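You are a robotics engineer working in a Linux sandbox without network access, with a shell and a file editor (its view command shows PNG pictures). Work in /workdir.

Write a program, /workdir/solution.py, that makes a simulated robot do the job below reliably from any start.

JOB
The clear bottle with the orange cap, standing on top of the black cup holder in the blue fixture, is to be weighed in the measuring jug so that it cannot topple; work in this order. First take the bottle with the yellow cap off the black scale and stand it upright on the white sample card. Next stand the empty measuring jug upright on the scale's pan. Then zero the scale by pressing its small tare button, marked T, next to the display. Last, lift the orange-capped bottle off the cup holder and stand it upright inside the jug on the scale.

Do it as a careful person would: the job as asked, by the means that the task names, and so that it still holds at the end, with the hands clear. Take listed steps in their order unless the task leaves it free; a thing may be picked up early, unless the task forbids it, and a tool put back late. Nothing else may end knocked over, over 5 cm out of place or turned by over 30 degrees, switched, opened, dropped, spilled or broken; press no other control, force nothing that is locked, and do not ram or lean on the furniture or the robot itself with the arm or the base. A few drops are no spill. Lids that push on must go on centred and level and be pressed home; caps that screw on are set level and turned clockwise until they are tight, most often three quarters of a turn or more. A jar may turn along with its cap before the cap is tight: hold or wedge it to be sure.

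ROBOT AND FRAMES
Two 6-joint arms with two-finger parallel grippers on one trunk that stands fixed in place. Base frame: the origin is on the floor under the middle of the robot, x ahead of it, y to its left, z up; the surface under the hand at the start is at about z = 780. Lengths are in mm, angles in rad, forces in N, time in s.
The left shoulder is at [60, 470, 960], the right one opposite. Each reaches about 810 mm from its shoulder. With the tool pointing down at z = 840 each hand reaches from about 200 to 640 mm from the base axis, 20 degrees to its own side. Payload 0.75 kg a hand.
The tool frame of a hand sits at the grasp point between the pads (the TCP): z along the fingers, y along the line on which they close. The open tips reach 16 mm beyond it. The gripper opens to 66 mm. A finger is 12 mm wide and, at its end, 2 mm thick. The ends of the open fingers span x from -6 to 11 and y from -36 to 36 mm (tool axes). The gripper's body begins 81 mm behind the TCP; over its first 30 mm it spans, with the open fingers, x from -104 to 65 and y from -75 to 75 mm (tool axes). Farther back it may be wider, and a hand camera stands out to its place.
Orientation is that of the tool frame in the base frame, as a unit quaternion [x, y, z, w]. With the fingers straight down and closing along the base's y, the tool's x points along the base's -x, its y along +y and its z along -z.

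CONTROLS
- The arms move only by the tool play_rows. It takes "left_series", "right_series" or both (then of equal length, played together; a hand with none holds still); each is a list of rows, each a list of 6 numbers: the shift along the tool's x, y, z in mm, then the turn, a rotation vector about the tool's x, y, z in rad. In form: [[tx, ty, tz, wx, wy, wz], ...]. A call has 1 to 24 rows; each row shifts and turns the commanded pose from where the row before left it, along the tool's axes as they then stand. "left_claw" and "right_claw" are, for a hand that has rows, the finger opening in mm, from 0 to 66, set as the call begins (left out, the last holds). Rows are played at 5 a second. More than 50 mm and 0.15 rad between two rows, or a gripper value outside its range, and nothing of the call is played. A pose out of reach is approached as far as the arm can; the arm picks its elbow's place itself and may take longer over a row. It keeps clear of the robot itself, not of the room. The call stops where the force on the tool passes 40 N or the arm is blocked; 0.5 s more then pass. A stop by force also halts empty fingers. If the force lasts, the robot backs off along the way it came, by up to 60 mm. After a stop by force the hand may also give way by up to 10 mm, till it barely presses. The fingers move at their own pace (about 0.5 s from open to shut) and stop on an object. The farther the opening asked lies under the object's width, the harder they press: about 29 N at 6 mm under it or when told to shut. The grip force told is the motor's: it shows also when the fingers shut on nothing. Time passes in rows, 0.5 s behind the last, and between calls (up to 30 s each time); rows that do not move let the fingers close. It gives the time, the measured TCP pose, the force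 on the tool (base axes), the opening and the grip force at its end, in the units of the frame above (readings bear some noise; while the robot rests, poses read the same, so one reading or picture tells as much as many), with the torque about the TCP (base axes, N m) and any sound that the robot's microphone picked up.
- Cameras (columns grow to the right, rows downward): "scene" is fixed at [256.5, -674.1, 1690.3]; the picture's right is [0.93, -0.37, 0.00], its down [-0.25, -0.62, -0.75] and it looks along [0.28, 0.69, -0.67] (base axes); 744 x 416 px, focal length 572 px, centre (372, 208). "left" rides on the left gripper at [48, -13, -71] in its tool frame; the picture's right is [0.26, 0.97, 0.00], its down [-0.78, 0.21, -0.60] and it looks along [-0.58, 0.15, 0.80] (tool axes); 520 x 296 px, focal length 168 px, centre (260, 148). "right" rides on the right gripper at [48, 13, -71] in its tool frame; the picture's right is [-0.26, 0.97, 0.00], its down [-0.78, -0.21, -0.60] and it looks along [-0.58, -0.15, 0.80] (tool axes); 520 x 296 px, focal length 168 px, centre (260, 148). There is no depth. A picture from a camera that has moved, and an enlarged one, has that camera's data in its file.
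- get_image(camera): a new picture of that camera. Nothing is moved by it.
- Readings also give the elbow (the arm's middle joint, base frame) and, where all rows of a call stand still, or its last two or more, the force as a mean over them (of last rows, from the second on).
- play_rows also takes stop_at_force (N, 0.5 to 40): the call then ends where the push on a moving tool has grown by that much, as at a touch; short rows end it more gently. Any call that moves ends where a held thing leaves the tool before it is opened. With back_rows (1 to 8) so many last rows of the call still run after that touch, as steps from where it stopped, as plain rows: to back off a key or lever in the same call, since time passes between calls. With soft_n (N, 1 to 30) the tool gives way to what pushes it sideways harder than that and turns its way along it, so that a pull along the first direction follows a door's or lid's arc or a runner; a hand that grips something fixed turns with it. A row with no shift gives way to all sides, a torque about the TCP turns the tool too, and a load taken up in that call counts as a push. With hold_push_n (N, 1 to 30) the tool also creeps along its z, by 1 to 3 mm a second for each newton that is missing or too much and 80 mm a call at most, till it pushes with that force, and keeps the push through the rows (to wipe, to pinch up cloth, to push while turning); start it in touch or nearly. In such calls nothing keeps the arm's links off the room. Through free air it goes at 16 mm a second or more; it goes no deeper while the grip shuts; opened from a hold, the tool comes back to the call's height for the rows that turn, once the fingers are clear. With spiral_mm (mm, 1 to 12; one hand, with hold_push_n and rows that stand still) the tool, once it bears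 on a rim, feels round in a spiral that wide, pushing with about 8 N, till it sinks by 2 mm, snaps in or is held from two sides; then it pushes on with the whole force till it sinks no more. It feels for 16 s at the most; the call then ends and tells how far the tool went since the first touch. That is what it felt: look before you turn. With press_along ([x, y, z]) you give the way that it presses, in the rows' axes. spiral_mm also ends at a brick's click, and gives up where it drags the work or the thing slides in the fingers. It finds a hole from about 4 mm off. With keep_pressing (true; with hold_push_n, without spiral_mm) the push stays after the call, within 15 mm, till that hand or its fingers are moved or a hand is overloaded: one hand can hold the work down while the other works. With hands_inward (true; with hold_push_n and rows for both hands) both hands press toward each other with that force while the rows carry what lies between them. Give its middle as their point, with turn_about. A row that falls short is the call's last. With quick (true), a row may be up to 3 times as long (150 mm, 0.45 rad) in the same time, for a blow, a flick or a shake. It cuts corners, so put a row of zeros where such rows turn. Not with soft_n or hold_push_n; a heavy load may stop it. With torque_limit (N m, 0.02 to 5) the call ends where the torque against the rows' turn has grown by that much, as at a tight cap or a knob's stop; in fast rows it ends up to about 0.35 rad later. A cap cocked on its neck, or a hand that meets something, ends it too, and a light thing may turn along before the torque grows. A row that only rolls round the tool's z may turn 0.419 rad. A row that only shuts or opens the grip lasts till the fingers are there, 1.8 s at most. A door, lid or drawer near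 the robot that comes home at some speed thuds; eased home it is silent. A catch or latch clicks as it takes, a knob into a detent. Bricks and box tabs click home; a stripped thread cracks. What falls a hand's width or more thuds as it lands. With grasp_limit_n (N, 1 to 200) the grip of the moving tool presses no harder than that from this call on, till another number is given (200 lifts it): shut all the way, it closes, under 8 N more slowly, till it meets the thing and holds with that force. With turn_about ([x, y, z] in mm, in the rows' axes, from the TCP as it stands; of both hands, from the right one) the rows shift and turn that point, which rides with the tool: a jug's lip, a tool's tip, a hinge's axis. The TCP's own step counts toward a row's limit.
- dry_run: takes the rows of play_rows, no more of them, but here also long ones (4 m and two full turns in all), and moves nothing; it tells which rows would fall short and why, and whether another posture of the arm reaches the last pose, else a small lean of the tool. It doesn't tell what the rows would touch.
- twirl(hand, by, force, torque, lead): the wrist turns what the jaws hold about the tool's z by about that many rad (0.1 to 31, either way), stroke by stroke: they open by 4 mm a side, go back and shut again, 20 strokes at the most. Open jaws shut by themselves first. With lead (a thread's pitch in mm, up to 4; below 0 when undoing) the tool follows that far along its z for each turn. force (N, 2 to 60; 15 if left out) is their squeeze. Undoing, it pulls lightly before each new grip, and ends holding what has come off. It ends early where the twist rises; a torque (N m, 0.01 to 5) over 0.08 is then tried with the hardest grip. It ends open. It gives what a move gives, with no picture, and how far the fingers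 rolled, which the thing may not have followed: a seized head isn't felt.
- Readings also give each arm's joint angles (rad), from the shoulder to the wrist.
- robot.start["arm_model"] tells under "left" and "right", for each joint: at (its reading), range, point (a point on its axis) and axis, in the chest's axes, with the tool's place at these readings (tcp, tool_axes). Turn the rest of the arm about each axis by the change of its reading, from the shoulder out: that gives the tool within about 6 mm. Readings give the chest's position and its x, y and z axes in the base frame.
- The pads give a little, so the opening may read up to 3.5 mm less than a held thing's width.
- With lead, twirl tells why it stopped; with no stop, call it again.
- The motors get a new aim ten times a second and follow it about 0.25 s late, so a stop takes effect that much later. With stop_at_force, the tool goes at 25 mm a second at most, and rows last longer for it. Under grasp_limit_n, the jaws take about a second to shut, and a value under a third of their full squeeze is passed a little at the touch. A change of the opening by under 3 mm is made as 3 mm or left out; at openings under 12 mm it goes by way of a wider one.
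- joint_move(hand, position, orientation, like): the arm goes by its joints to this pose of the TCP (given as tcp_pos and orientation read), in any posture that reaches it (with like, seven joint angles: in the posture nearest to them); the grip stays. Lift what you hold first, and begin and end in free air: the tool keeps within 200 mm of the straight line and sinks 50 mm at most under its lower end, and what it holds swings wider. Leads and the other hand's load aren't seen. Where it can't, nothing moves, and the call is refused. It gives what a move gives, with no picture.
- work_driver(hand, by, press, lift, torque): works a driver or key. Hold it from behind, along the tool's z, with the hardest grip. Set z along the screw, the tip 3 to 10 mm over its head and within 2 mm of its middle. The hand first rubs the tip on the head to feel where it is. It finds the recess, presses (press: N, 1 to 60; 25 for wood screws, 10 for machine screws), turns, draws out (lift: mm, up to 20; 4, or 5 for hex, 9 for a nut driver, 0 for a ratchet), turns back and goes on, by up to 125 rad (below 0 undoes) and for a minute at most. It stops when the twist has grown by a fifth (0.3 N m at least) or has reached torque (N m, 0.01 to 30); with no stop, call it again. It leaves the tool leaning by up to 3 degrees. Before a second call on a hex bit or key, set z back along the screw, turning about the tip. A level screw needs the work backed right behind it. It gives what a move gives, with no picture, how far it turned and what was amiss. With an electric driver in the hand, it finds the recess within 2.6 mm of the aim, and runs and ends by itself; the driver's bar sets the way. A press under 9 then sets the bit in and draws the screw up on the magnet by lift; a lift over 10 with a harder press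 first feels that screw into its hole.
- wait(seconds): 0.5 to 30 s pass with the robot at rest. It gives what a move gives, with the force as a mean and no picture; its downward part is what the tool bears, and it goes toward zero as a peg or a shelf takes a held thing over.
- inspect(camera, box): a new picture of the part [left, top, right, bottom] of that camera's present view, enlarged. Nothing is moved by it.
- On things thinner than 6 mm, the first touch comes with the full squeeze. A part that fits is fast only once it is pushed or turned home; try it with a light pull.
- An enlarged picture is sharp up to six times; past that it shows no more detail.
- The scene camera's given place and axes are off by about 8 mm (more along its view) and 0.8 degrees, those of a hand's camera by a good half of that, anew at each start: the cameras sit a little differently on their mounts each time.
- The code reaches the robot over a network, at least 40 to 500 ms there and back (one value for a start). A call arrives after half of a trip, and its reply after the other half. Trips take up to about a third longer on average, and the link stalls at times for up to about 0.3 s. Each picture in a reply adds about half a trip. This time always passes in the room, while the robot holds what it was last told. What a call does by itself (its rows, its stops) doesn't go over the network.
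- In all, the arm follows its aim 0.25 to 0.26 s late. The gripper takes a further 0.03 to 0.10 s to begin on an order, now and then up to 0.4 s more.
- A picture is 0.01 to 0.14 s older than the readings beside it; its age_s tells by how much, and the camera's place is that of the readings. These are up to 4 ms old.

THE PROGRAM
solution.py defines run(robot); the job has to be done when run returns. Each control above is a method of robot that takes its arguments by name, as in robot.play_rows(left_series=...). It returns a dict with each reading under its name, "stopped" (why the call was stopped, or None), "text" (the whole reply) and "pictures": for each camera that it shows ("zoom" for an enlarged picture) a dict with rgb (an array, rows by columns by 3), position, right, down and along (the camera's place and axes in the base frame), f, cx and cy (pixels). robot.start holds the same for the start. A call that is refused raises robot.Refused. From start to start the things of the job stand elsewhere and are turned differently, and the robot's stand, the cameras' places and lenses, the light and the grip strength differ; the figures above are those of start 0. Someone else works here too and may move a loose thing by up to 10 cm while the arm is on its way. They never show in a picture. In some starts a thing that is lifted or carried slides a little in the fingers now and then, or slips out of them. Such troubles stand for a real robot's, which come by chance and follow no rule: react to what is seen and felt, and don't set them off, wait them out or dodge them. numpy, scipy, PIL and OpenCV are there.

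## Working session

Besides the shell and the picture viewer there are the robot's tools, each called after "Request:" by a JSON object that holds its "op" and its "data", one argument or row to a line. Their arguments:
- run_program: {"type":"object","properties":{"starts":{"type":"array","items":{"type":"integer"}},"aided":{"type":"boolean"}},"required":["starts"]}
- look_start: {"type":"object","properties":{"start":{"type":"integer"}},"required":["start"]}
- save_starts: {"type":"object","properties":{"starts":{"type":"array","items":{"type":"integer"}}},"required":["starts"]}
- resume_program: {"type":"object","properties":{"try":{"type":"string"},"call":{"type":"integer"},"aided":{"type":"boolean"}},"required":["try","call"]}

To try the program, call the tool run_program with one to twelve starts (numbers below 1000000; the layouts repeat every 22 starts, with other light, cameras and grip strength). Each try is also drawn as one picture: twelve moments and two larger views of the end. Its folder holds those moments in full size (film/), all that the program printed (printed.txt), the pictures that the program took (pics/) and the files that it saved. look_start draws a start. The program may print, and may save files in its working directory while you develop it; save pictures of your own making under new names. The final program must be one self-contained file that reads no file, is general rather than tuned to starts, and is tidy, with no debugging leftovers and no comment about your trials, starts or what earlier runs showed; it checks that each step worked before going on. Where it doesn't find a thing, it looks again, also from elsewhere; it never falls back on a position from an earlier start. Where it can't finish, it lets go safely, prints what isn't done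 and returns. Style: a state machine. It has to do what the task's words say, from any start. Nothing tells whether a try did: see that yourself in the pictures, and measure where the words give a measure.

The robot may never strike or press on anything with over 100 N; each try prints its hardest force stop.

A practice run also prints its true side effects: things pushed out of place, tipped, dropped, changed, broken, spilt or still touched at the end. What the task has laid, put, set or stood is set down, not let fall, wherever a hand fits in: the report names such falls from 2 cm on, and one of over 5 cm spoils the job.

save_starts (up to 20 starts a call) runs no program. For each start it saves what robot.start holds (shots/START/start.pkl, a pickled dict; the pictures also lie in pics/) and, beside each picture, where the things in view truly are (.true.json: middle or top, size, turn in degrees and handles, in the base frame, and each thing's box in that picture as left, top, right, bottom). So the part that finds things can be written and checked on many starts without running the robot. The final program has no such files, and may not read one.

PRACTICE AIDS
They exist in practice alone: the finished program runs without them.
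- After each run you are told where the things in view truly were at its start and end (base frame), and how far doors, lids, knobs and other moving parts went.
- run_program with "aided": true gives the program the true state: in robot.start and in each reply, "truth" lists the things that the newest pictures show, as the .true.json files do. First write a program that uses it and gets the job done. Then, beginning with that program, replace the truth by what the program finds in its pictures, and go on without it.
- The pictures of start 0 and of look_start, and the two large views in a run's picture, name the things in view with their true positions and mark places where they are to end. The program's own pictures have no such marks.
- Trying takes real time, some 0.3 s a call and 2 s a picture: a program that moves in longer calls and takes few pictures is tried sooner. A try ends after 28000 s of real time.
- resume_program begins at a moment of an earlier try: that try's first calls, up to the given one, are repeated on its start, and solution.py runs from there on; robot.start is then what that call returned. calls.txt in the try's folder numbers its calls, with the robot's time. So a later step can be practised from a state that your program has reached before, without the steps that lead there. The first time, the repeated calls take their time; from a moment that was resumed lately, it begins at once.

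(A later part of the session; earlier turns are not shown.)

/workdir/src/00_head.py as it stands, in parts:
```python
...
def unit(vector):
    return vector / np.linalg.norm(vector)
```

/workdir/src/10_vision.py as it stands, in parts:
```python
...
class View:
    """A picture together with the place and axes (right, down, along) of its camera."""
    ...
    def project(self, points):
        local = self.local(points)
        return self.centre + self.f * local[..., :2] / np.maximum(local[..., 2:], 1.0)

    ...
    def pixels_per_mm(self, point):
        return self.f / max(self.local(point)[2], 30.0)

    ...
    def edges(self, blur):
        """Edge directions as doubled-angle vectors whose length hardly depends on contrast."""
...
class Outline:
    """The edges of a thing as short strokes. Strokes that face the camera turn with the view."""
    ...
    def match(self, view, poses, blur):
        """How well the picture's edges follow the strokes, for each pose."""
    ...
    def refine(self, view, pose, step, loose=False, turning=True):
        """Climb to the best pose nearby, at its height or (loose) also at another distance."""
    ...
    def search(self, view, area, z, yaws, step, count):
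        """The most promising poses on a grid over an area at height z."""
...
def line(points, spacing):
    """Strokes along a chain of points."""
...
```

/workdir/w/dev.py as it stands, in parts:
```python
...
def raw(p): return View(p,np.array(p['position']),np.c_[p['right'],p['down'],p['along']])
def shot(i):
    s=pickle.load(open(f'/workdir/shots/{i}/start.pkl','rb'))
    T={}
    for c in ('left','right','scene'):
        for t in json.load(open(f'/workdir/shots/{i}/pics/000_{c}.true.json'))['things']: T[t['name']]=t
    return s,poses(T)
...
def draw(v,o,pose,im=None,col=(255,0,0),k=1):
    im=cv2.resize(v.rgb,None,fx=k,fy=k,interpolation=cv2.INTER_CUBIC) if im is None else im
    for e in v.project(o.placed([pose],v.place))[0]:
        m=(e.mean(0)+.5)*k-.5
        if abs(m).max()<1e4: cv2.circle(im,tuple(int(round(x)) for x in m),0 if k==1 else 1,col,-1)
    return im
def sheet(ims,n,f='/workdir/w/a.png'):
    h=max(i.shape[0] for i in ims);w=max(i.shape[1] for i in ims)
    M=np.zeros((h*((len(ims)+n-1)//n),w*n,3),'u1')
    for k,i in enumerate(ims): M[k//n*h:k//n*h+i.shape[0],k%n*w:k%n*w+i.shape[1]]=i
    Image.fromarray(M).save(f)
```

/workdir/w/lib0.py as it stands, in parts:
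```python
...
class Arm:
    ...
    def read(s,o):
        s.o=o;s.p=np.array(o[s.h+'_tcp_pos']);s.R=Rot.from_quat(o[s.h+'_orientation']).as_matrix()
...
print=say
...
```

View /workdir/w/a.png

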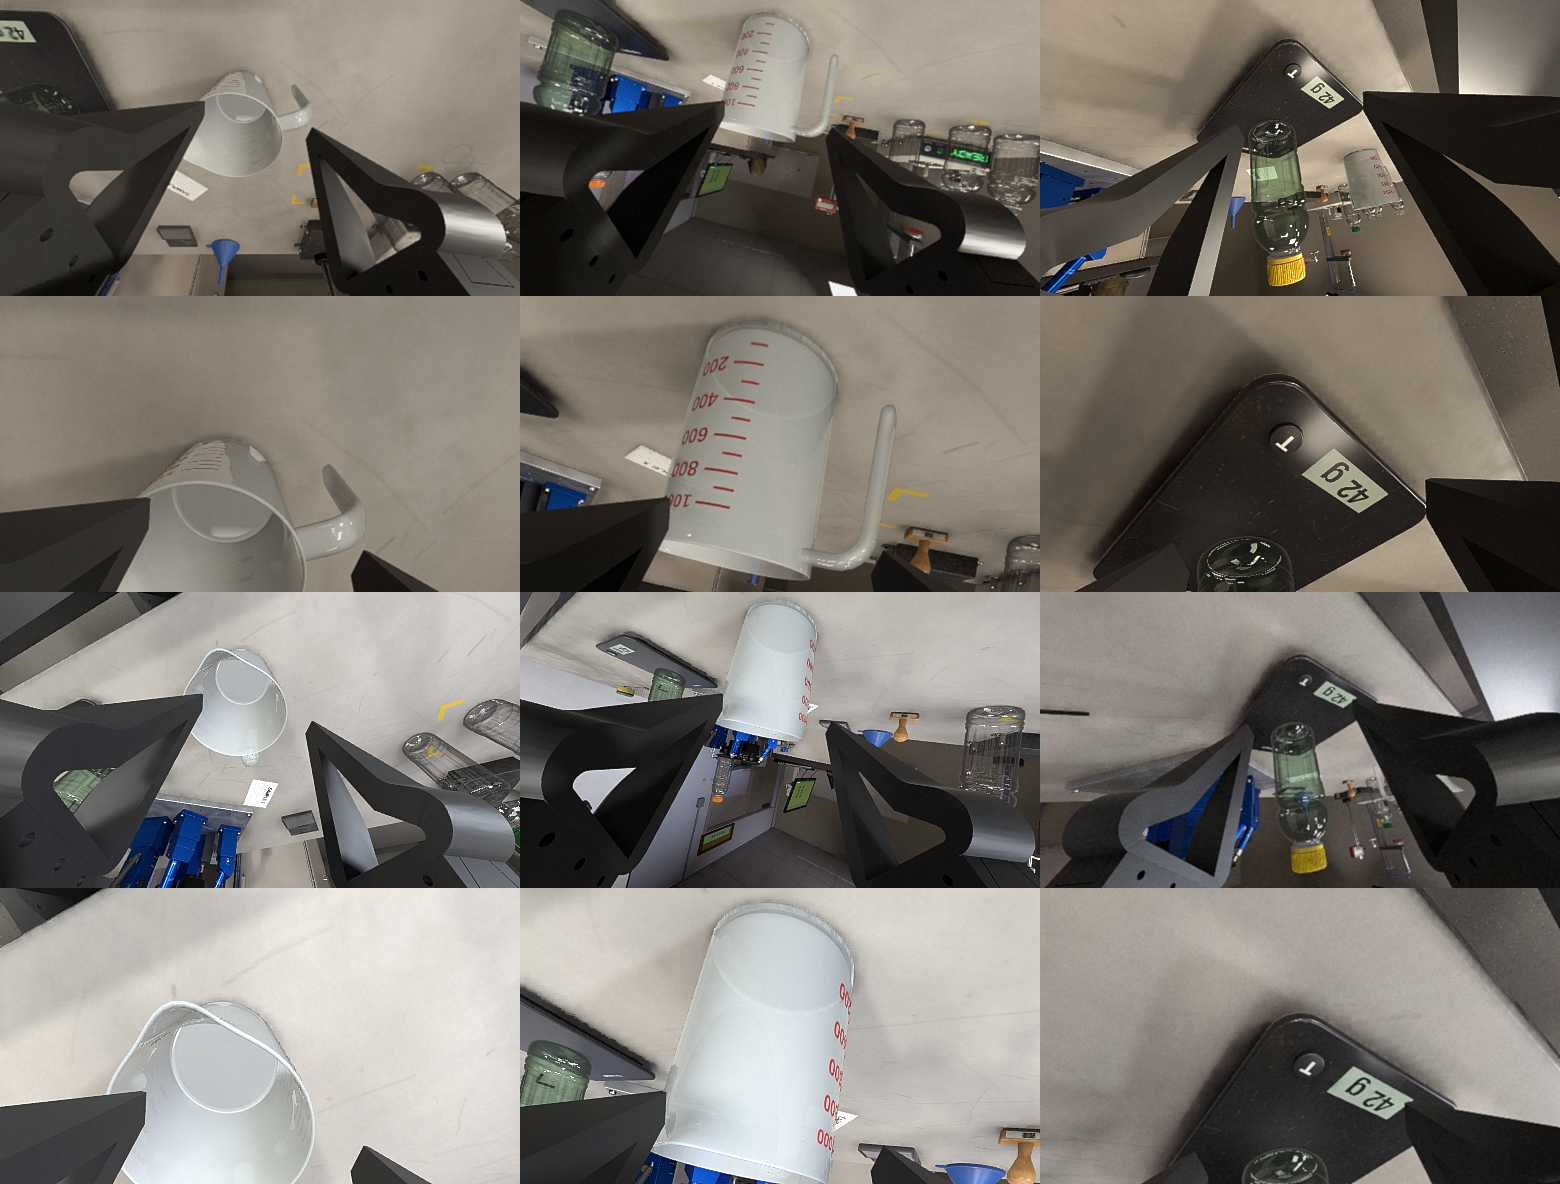

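```bash
cd /workdir && cat > w/fing.py <<'E'
exec(open('/workdir/w/dev.py').read())
from scipy.optimize import minimize
V=[]
for i in range(80):
    s,_=shot(i)
    for h in ('left','right'):
        p=s['pictures'][h];R=Rotation.from_quat(s[h+'_orientation']).as_matrix();t=np.array(s[h+'_tcp_pos'])
        v=View(p,R.T@(np.array(p['position'])-t),R.T@np.c_[p['right'],p['down'],p['along']])
        if i<2: print(h,v.place,np.round(v.axes.T,3).tolist(),v.f)
        v.h=h;V.append(v)
def model(a):
    E=([(a[0],a[1],-10),(a[2],a[3],a[6])],[(a[2],33+a[7],a[6]),(a[4],33+a[7],a[6])],[(a[4],33+a[7],a[6]),(a[5],33+a[7],-16)])
    return Outline([line([(x,s*y,z) for x,y,z in e],0.6 if k==1 else 1.5) for s in(-1,1) for k,e in enumerate(E)])
a=np.array([11,52,6,35,-6,-12,16,0.])
ims=[]
for v in V[:4]: ims.append(draw(v,model(a),[0,0,0,0],k=3)[150:700,300:1300])
sheet(ims,2)
pickle.dump([(v.rgb,v.f,v.centre,v.place,v.axes,v.h) for v in V],open('w/fing.pkl','wb'))
E
python3 w/fing.py
```

```text
left [ 48.2 -11.4 -71. ] [[0.257, 0.966, -0.0], [-0.776, 0.206, -0.597], [-0.576, 0.154, 0.803]] 168.1
right [ 48.8  12.6 -70.9] [[-0.256, 0.967, 0.001], [-0.776, -0.205, -0.597], [-0.577, -0.153, 0.803]] 168.1
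left [ 48.9 -13.7 -71.1] [[0.256, 0.967, -0.001], [-0.776, 0.205, -0.596], [-0.576, 0.153, 0.803]] 168.1
right [ 47.7  12.  -71.2] [[-0.256, 0.967, -0.002], [-0.775, -0.206, -0.598], [-0.578, -0.152, 0.802]] 168.1
```

View /workdir/w/a.png

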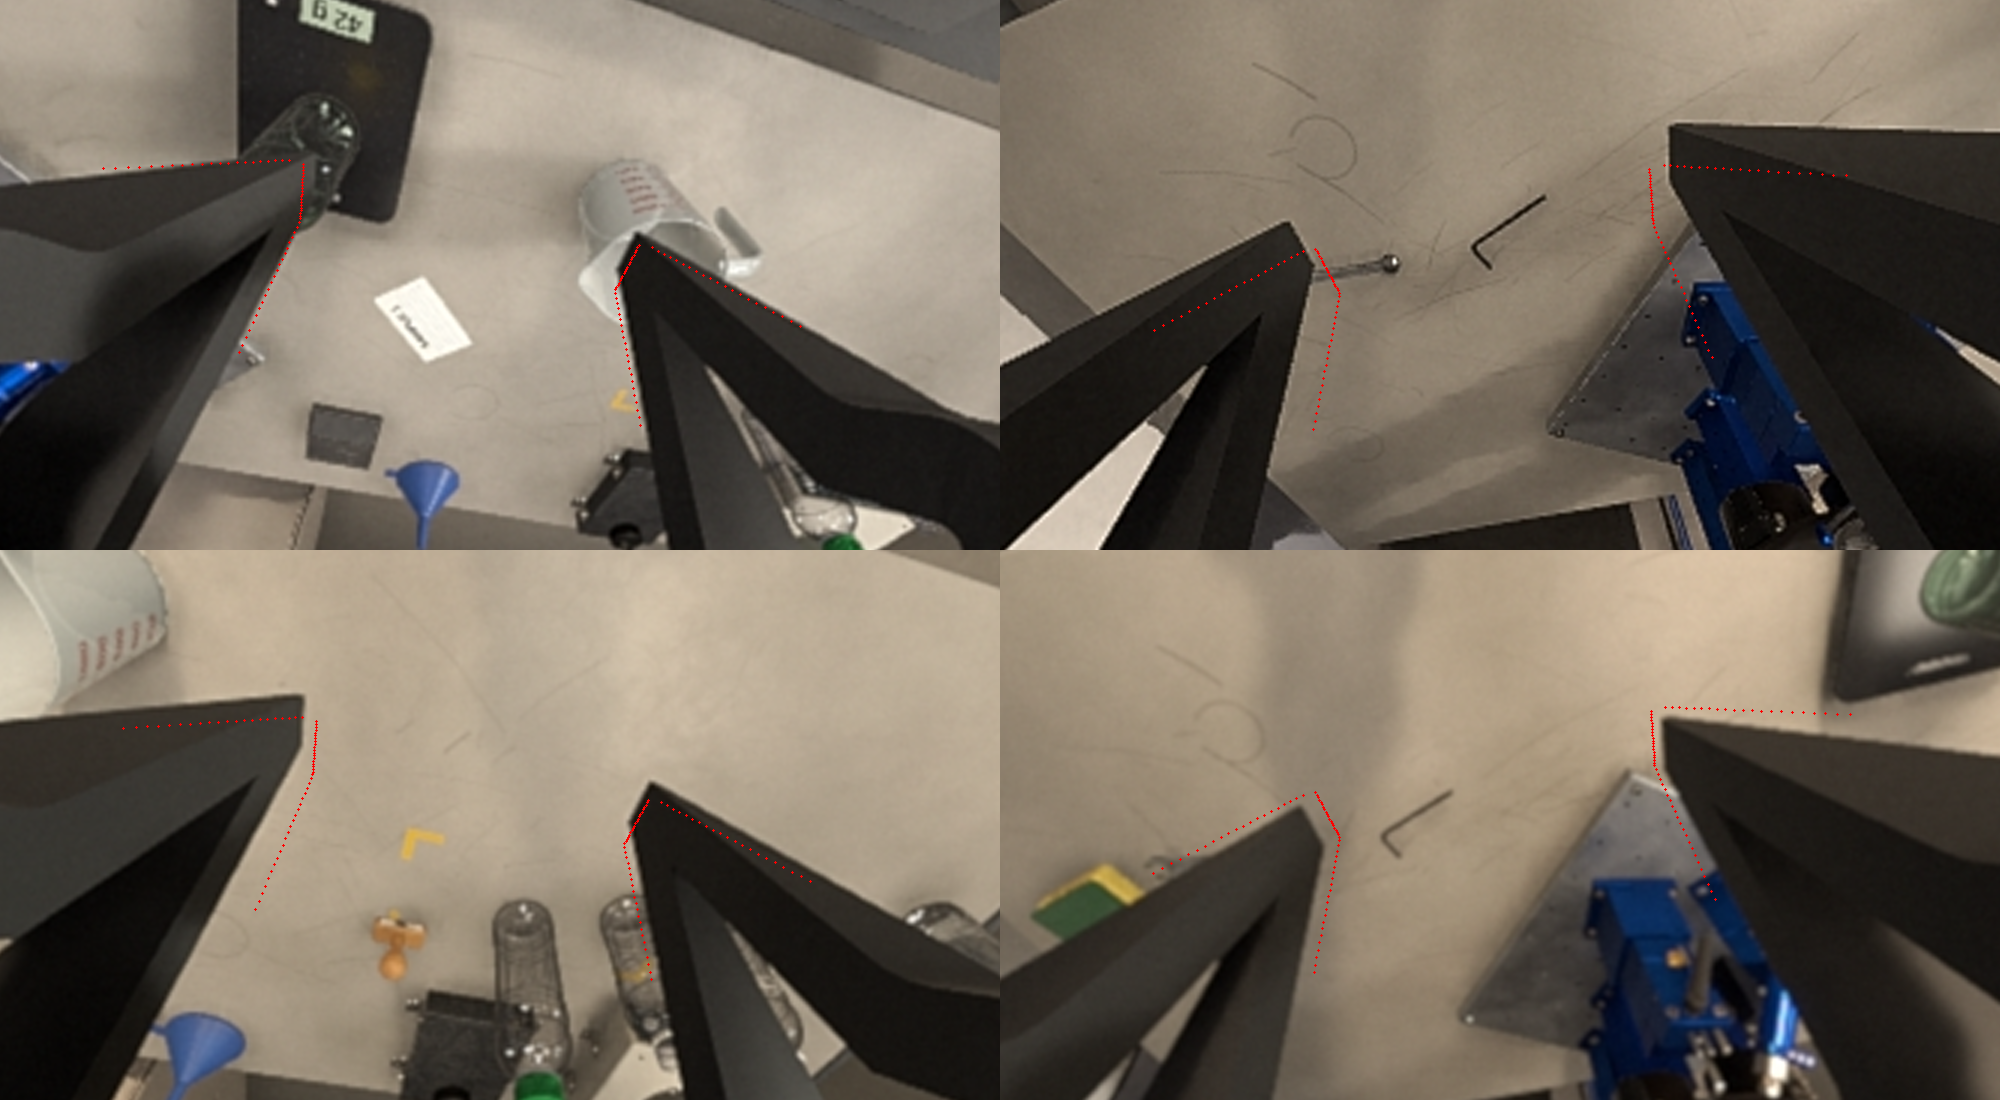

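```bash
cd /workdir && cat > w/fing2.py <<'E'
exec(open('/workdir/w/dev.py').read())
from scipy.optimize import minimize
V=[]
for rgb,f,c,pl,ax,h in pickle.load(open('w/fing.pkl','rb')):
    v=View(dict(rgb=rgb,f=f,cx=c[0]+.5,cy=c[1]+.5),pl,ax);v.h=h
    v.edges(0);V.append(v)
def model(a):
    E=([(a[0],a[1],-20),(a[2],a[3],16)],[(a[2],33+a[6],16),(a[4],33+a[6],16)],[(a[4],33+a[6],16),(a[5],33+a[7],-16)])
    o=[]
    for s in(-1,1):
        for k,e in enumerate(E):
            e=np.array([(x,s*y,z) for x,y,z in e]);n=(24,14,24)[k]
            at=(np.arange(n)[:,None]+[.4,.6])/n*.9+.05
            o.append(e[0]+at[...,None]*(e[1]-e[0]))
    return Outline(o)
a=np.array([13,58,6,35,-6,-12,0.,0])
P=np.zeros((len(V),4))
for it in range(4):
    O=model(a);S=[]
    for k,v in enumerate(V):
        if it<2:
            c=np.vstack([O.search(v,[(-10,10),(-10,10)],z,[0],1.0,1) for z in(-5,0,5)])
            P[k],s=max((O.refine(v,x,.8,loose=True,turning=False) for x in c),key=lambda r:r[1])
        else: P[k],s=O.refine(v,P[k],.5,loose=True,turning=False)
        S.append(s);v._edges={0:v._edges[0]}
    S=np.array(S);ok=S>np.percentile(S,25)
    def f(a):
        O=model(a);return -np.mean([O.match(v,P[k:k+1],0)[0] for k,v in enumerate(V) if ok[k]])
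    a=minimize(f,a,method='Powell',options=dict(xtol=.02,ftol=1e-4,maxfev=600)).x
    print(it,np.round(a,2).tolist(),np.round(np.percentile(S,[0,5,25,50,90]),2).tolist(),'mean L',P[0::2].mean(0),'R',P[1::2].mean(0),'sd',P.std(0),abs(P).max(0))
ims=[draw(V[k],model(a),P[k],k=3)[150:650,400:1200] for k in np.argsort(S)[[0,1,2,80]]]
sheet(ims,2)
E
time python3 w/fing2.py
```

```text
0 [14.22, 50.46, 6.15, 37.14, -5.16, -13.29, -0.54, 0.84] [0.82, 1.08, 1.22, 1.3, 1.4] mean L [ 3.3 -0.3 -5.8  0. ] R [ 3.2 -0.1 -5.4  0. ] sd [3.8 3.1 4.2 0. ] [14.   9.3 14.8  0. ]
1 [14.19, 50.55, 6.29, 36.69, -1.77, -15.03, -2.37, 1.84] [0.97, 1.28, 1.52, 1.65, 1.86] mean L [ 3.2 -0.3 -5.4  0. ] R [ 3.2 -0.  -5.8  0. ] sd [3.8 2.7 4.1 0. ] [11.6  9.3 15.   0. ]
2 [14.48, 49.57, 6.52, 35.81, -1.4, -14.4, -2.39, 1.49] [0.94, 1.54, 1.92, 2.11, 2.4] mean L [ 3.4 -0.5 -6.2  0. ] R [ 3.4  0.4 -6.5  0. ] sd [3.8 2.7 4.1 0. ] [12.6  9.4 15.9  0. ]
3 [14.44, 49.66, 6.85, 34.75, -1.39, -13.8, -2.38, 1.2] [0.92, 1.57, 2.0, 2.19, 2.43] mean L [ 3.5 -0.6 -6.2  0. ] R [ 3.4  0.4 -6.4  0. ] sd [3.8 2.7 4.1 0. ] [13.3  9.4 15.2  0. ]
real	1m17.591s
user	1m17.116s
sys	0m0.636s
```

View /workdir/w/a.png

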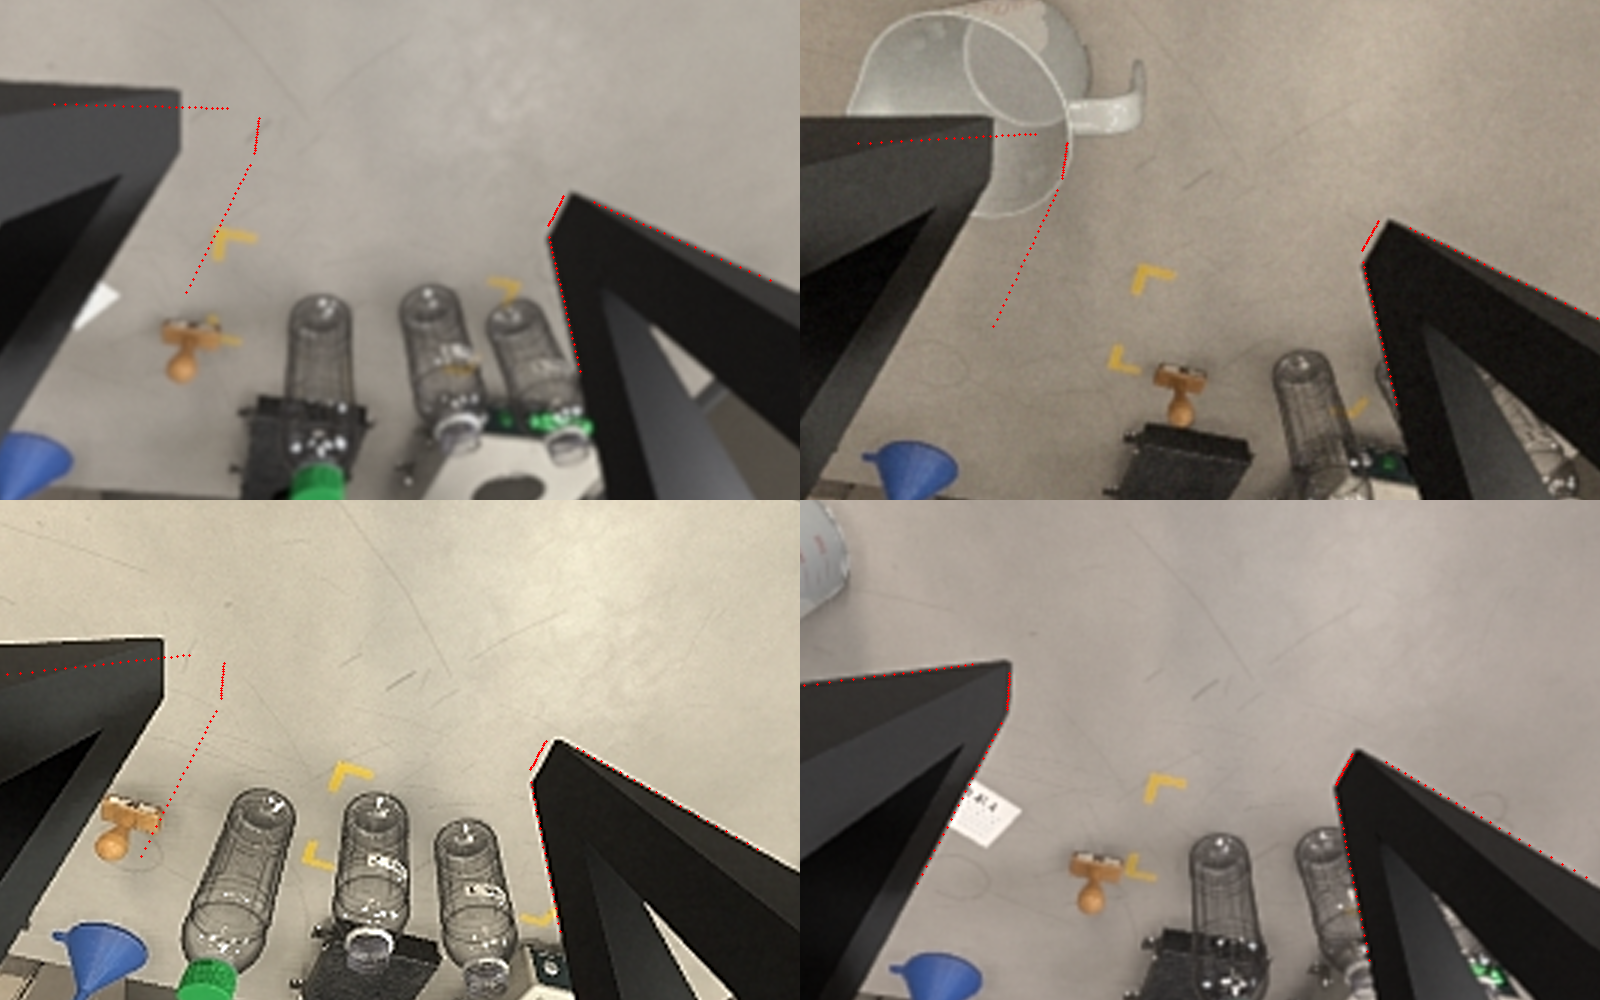

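```bash
cd /workdir && cat > w/fing2.py <<'E'
exec(open('/workdir/w/dev.py').read())
from scipy.optimize import minimize
V=[]
for rgb,f,c,pl,ax,h in pickle.load(open('w/fing.pkl','rb')):
    v=View(dict(rgb=rgb,f=f,cx=c[0]+.5,cy=c[1]+.5),pl,ax);v.h=h
    v.edges(0);V.append(v)
def edges(a): return np.array([[(a[0],a[1],-20),(a[2],a[3],a[8])],[(a[2],a[6],a[8]),(a[4],a[6],a[8])],[(a[4],a[9],a[8]),(a[5],a[7],-16)]])
def model(a):
    o=[]
    for s in(-1,1):
        for k,e in enumerate(edges(a)):
            e=e*[1,s,1];n=(24,14,24)[k]
            at=(np.arange(n)[:,None]+[.4,.6])/n*.9+.05
            o.append(e[0]+at[...,None]*(e[1]-e[0]))
    return Outline(o)
a=np.array([13,53,6,36.5,-6,-13,34,35,16,34.])
P=np.zeros((len(V),4))
for it in range(5):
    O=model(a);S=[]
    for k,v in enumerate(V):
        if it in(0,2):
            s=-unit(v.place-[0,0,16])
            c=np.vstack([O.search(v,[(d*s[0]-10,d*s[0]+10),(d*s[1]-10,d*s[1]+10)],d*s[2],[0],1.2,1) for d in range(-24,25,6)])
            c=c[np.argsort(-O.match(v,c,2))[:3]]
            P[k],s=max((O.refine(v,x,.8,loose=True,turning=False) for x in c),key=lambda r:r[1])
        else: P[k],s=O.refine(v,P[k],.6,loose=True,turning=False)
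        S.append(s);v._edges={0:v._edges[0]}
    S=np.array(S);ok=S>np.percentile(S,15)
    m=P.mean(0)*[1,0,1,0];print('mean L',P[0::2].mean(0),'R',P[1::2].mean(0));P-=m;a[[0,2,4,5]]+=m[0];a[8]+=m[2]
    def f(b,bl):
        O=model(np.r_[b[:8],a[8],b[8]]);return -np.mean([O.match(v,P[k:k+1],bl)[0] for k,v in enumerate(V) if ok[k]])+.002*((b[4]+6)**2+(b[2]-6)**2)
    b=np.r_[a[:8],a[9]]
    for step in (1,.5,.25,.1):
        for _ in range(2):
            for j in range(9):
                c=[b+np.eye(9)[j]*step*d for d in(0,-1,1)];b=min(c,key=lambda b:f(b,0))
    a=np.r_[b[:8],a[8],b[8]]
    s=np.array([unit([0,0,16]-v.place) for v in V]);al=(P[:,:3]*s).sum(1);cr=np.linalg.norm(P[:,:3]-al[:,None]*s,axis=1)
    print(it,np.round(a,2).tolist(),np.round(np.percentile(S,[0,5,25,50,90]),2).tolist(),'along',al.std(),al.min(),al.max(),'cross',cr.mean(),cr.max())
print(np.round(edges(a),1).tolist())
pickle.dump((a,P),open('w/fingfit.pkl','wb'))
ims=[draw(V[k],model(a),P[k],k=2)[100:500,200:860] for k in np.argsort(S)[[0,1,2,80]]]
sheet(ims,2)
E
time python3 w/fing2.py
```

```text
mean L [ 2.6 -0.1 -2.3  0. ] R [ 1.8 -0.5 -0.4  0. ]
0 [15.19, 51.5, 8.19, 36.4, -3.06, -10.66, 32.75, 35.0, 14.66, 33.9] [1.36, 1.51, 1.61, 1.72, 1.9] along 6.035621868585163 -19.299446739502685 15.847892547375423 cross 3.5570188487289562 9.614578348473424
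mean L [ 0.4 -0.2 -1.   0. ] R [-0.2 -0.3  0.4  0. ]
1 [15.27, 51.1, 8.27, 36.3, -2.73, -10.68, 32.75, 35.1, 14.37, 33.8] [1.49, 1.77, 2.0, 2.17, 2.37] along 5.951695424518788 -18.54805036303447 14.084988761601746 cross 3.483863360876981 9.236035723819047
mean L [ 0.1 -0.2  0.1  0. ] R [-0.3 -0.3  0.8  0. ]
2 [15.25, 51.25, 8.15, 36.2, -2.75, -10.8, 32.75, 35.1, 14.81, 33.7] [1.66, 1.83, 2.03, 2.19, 2.4] along 5.536313205841922 -13.53532046739905 13.9869826907357 cross 3.416124121775779 9.112381855164774
mean L [ 0.2 -0.2 -0.3  0. ] R [-0.2 -0.3  0.4  0. ]
3 [15.26, 51.25, 8.16, 36.1, -2.54, -10.89, 32.75, 35.1, 14.83, 33.6] [1.65, 1.83, 2.04, 2.19, 2.4] along 5.523330866930022 -13.482165165384293 13.974477822804474 cross 3.4133460041912613 9.101929340590939
mean L [ 0.2 -0.2 -0.4  0. ] R [-0.2 -0.3  0.3  0. ]
4 [15.29, 51.1, 8.19, 36.1, -2.31, -10.86, 32.75, 35.2, 14.79, 33.4] [1.67, 1.84, 2.05, 2.21, 2.41] along 5.51997431613721 -13.536450088050735 13.931768261136973 cross 3.410763541948308 9.162063401949544
[[[15.3, 51.1, -20.0], [8.2, 36.1, 14.8]], [[8.2, 32.8, 14.8], [-2.3, 32.8, 14.8]], [[-2.3, 33.4, 14.8], [-10.9, 35.2, -16.0]]]
real	1m1.197s
user	1m0.871s
sys	0m0.469s
```

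View /workdir/w/a.png

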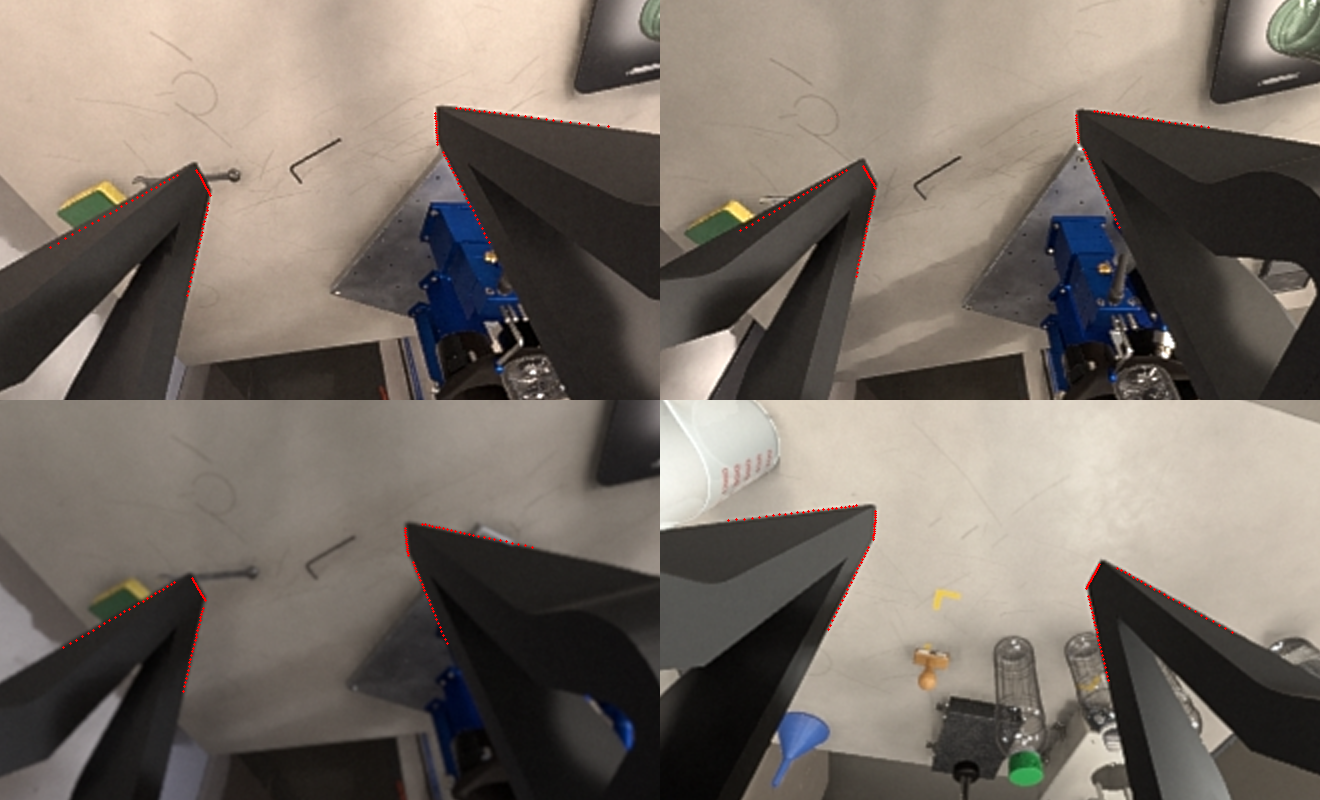

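```bash
cd /workdir
cat > w/col2.py <<'E'
exec(open('/workdir/w/dev.py').read())
R={'yellow':[],'orange':[]};ims={'yellow':[],'orange':[]}
for i in range(80):
    s,T=shot(i);v=raw(s['pictures']['scene'])
    hsv=cv2.cvtColor(v.rgb.astype('f4')/255,cv2.COLOR_RGB2HSV)
    for n in R:
        u=v.project(T[n][:3]).round().astype(int)
        if not(0<u[0]<744 and 0<u[1]<416): print(i,n,'outside',u);continue
        k=v.pixels_per_mm(T[n][:3]);r=int(45*k)
        w=hsv[max(u[1]-r,0):u[1]+r,max(u[0]-r,0):u[0]+r].reshape(-1,3)
        m=(w[:,1]>.55)&(w[:,2]>.15)&(w[:,0]<70)
        if m.sum()<300*k*k: print(i,n,'few',m.sum(),u)
        else: R[n].append(np.r_[np.percentile(w[m,0],[5,50,95]),100*np.percentile(w[m,1],[20,50]),100*np.percentile(w[m,2],[5,50,95]),m.sum()/k/k,k*10])
        ims[n].append(cv2.resize(cv2.getRectSubPix(v.rgb,(2*r,2*r),(float(u[0]),float(u[1]))),(72,72)))
for n in R: print(n);print(np.percentile(R[n],[0,10,50,90,100],axis=0))
sheet(ims['yellow']+ims['orange'],20)
E
python3 w/col2.py
```

```text
yellow
[[  39.2   45.2   46.    55.7   58.4   16.5   60.    66.6  661.     3.1]
 [  42.3   47.4   49.5   62.4   65.9   28.2   81.5   86.2 1278.1    3.7]
 [  45.7   50.2   53.    68.8   77.5   45.    94.3   99.4 1439.3    4.4]
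 [  50.4   55.1   59.2   73.6   84.5   69.9   99.6  100.  1610.4    5.5]
 [  54.4   59.6   60.3   77.5   87.6   97.    99.6  100.  1720.1    6.1]]
orange
[[  17.5   22.6   24.4   65.3   75.9   17.3   43.9   52.2 1011.9    3.2]
 [  19.    23.8   25.9   68.4   81.7   24.3   52.9   59.6 1298.4    4. ]
 [  21.1   25.4   27.5   79.3   88.5   43.3   63.3   80.4 1589.7    5.3]
 [  23.    26.7   29.3   85.8   94.5   55.9   80.1   96.5 1726.5    8.1]
 [  24.3   28.4   44.6   87.5   96.4   69.    85.1  100.  1941.9   10.3]]
```

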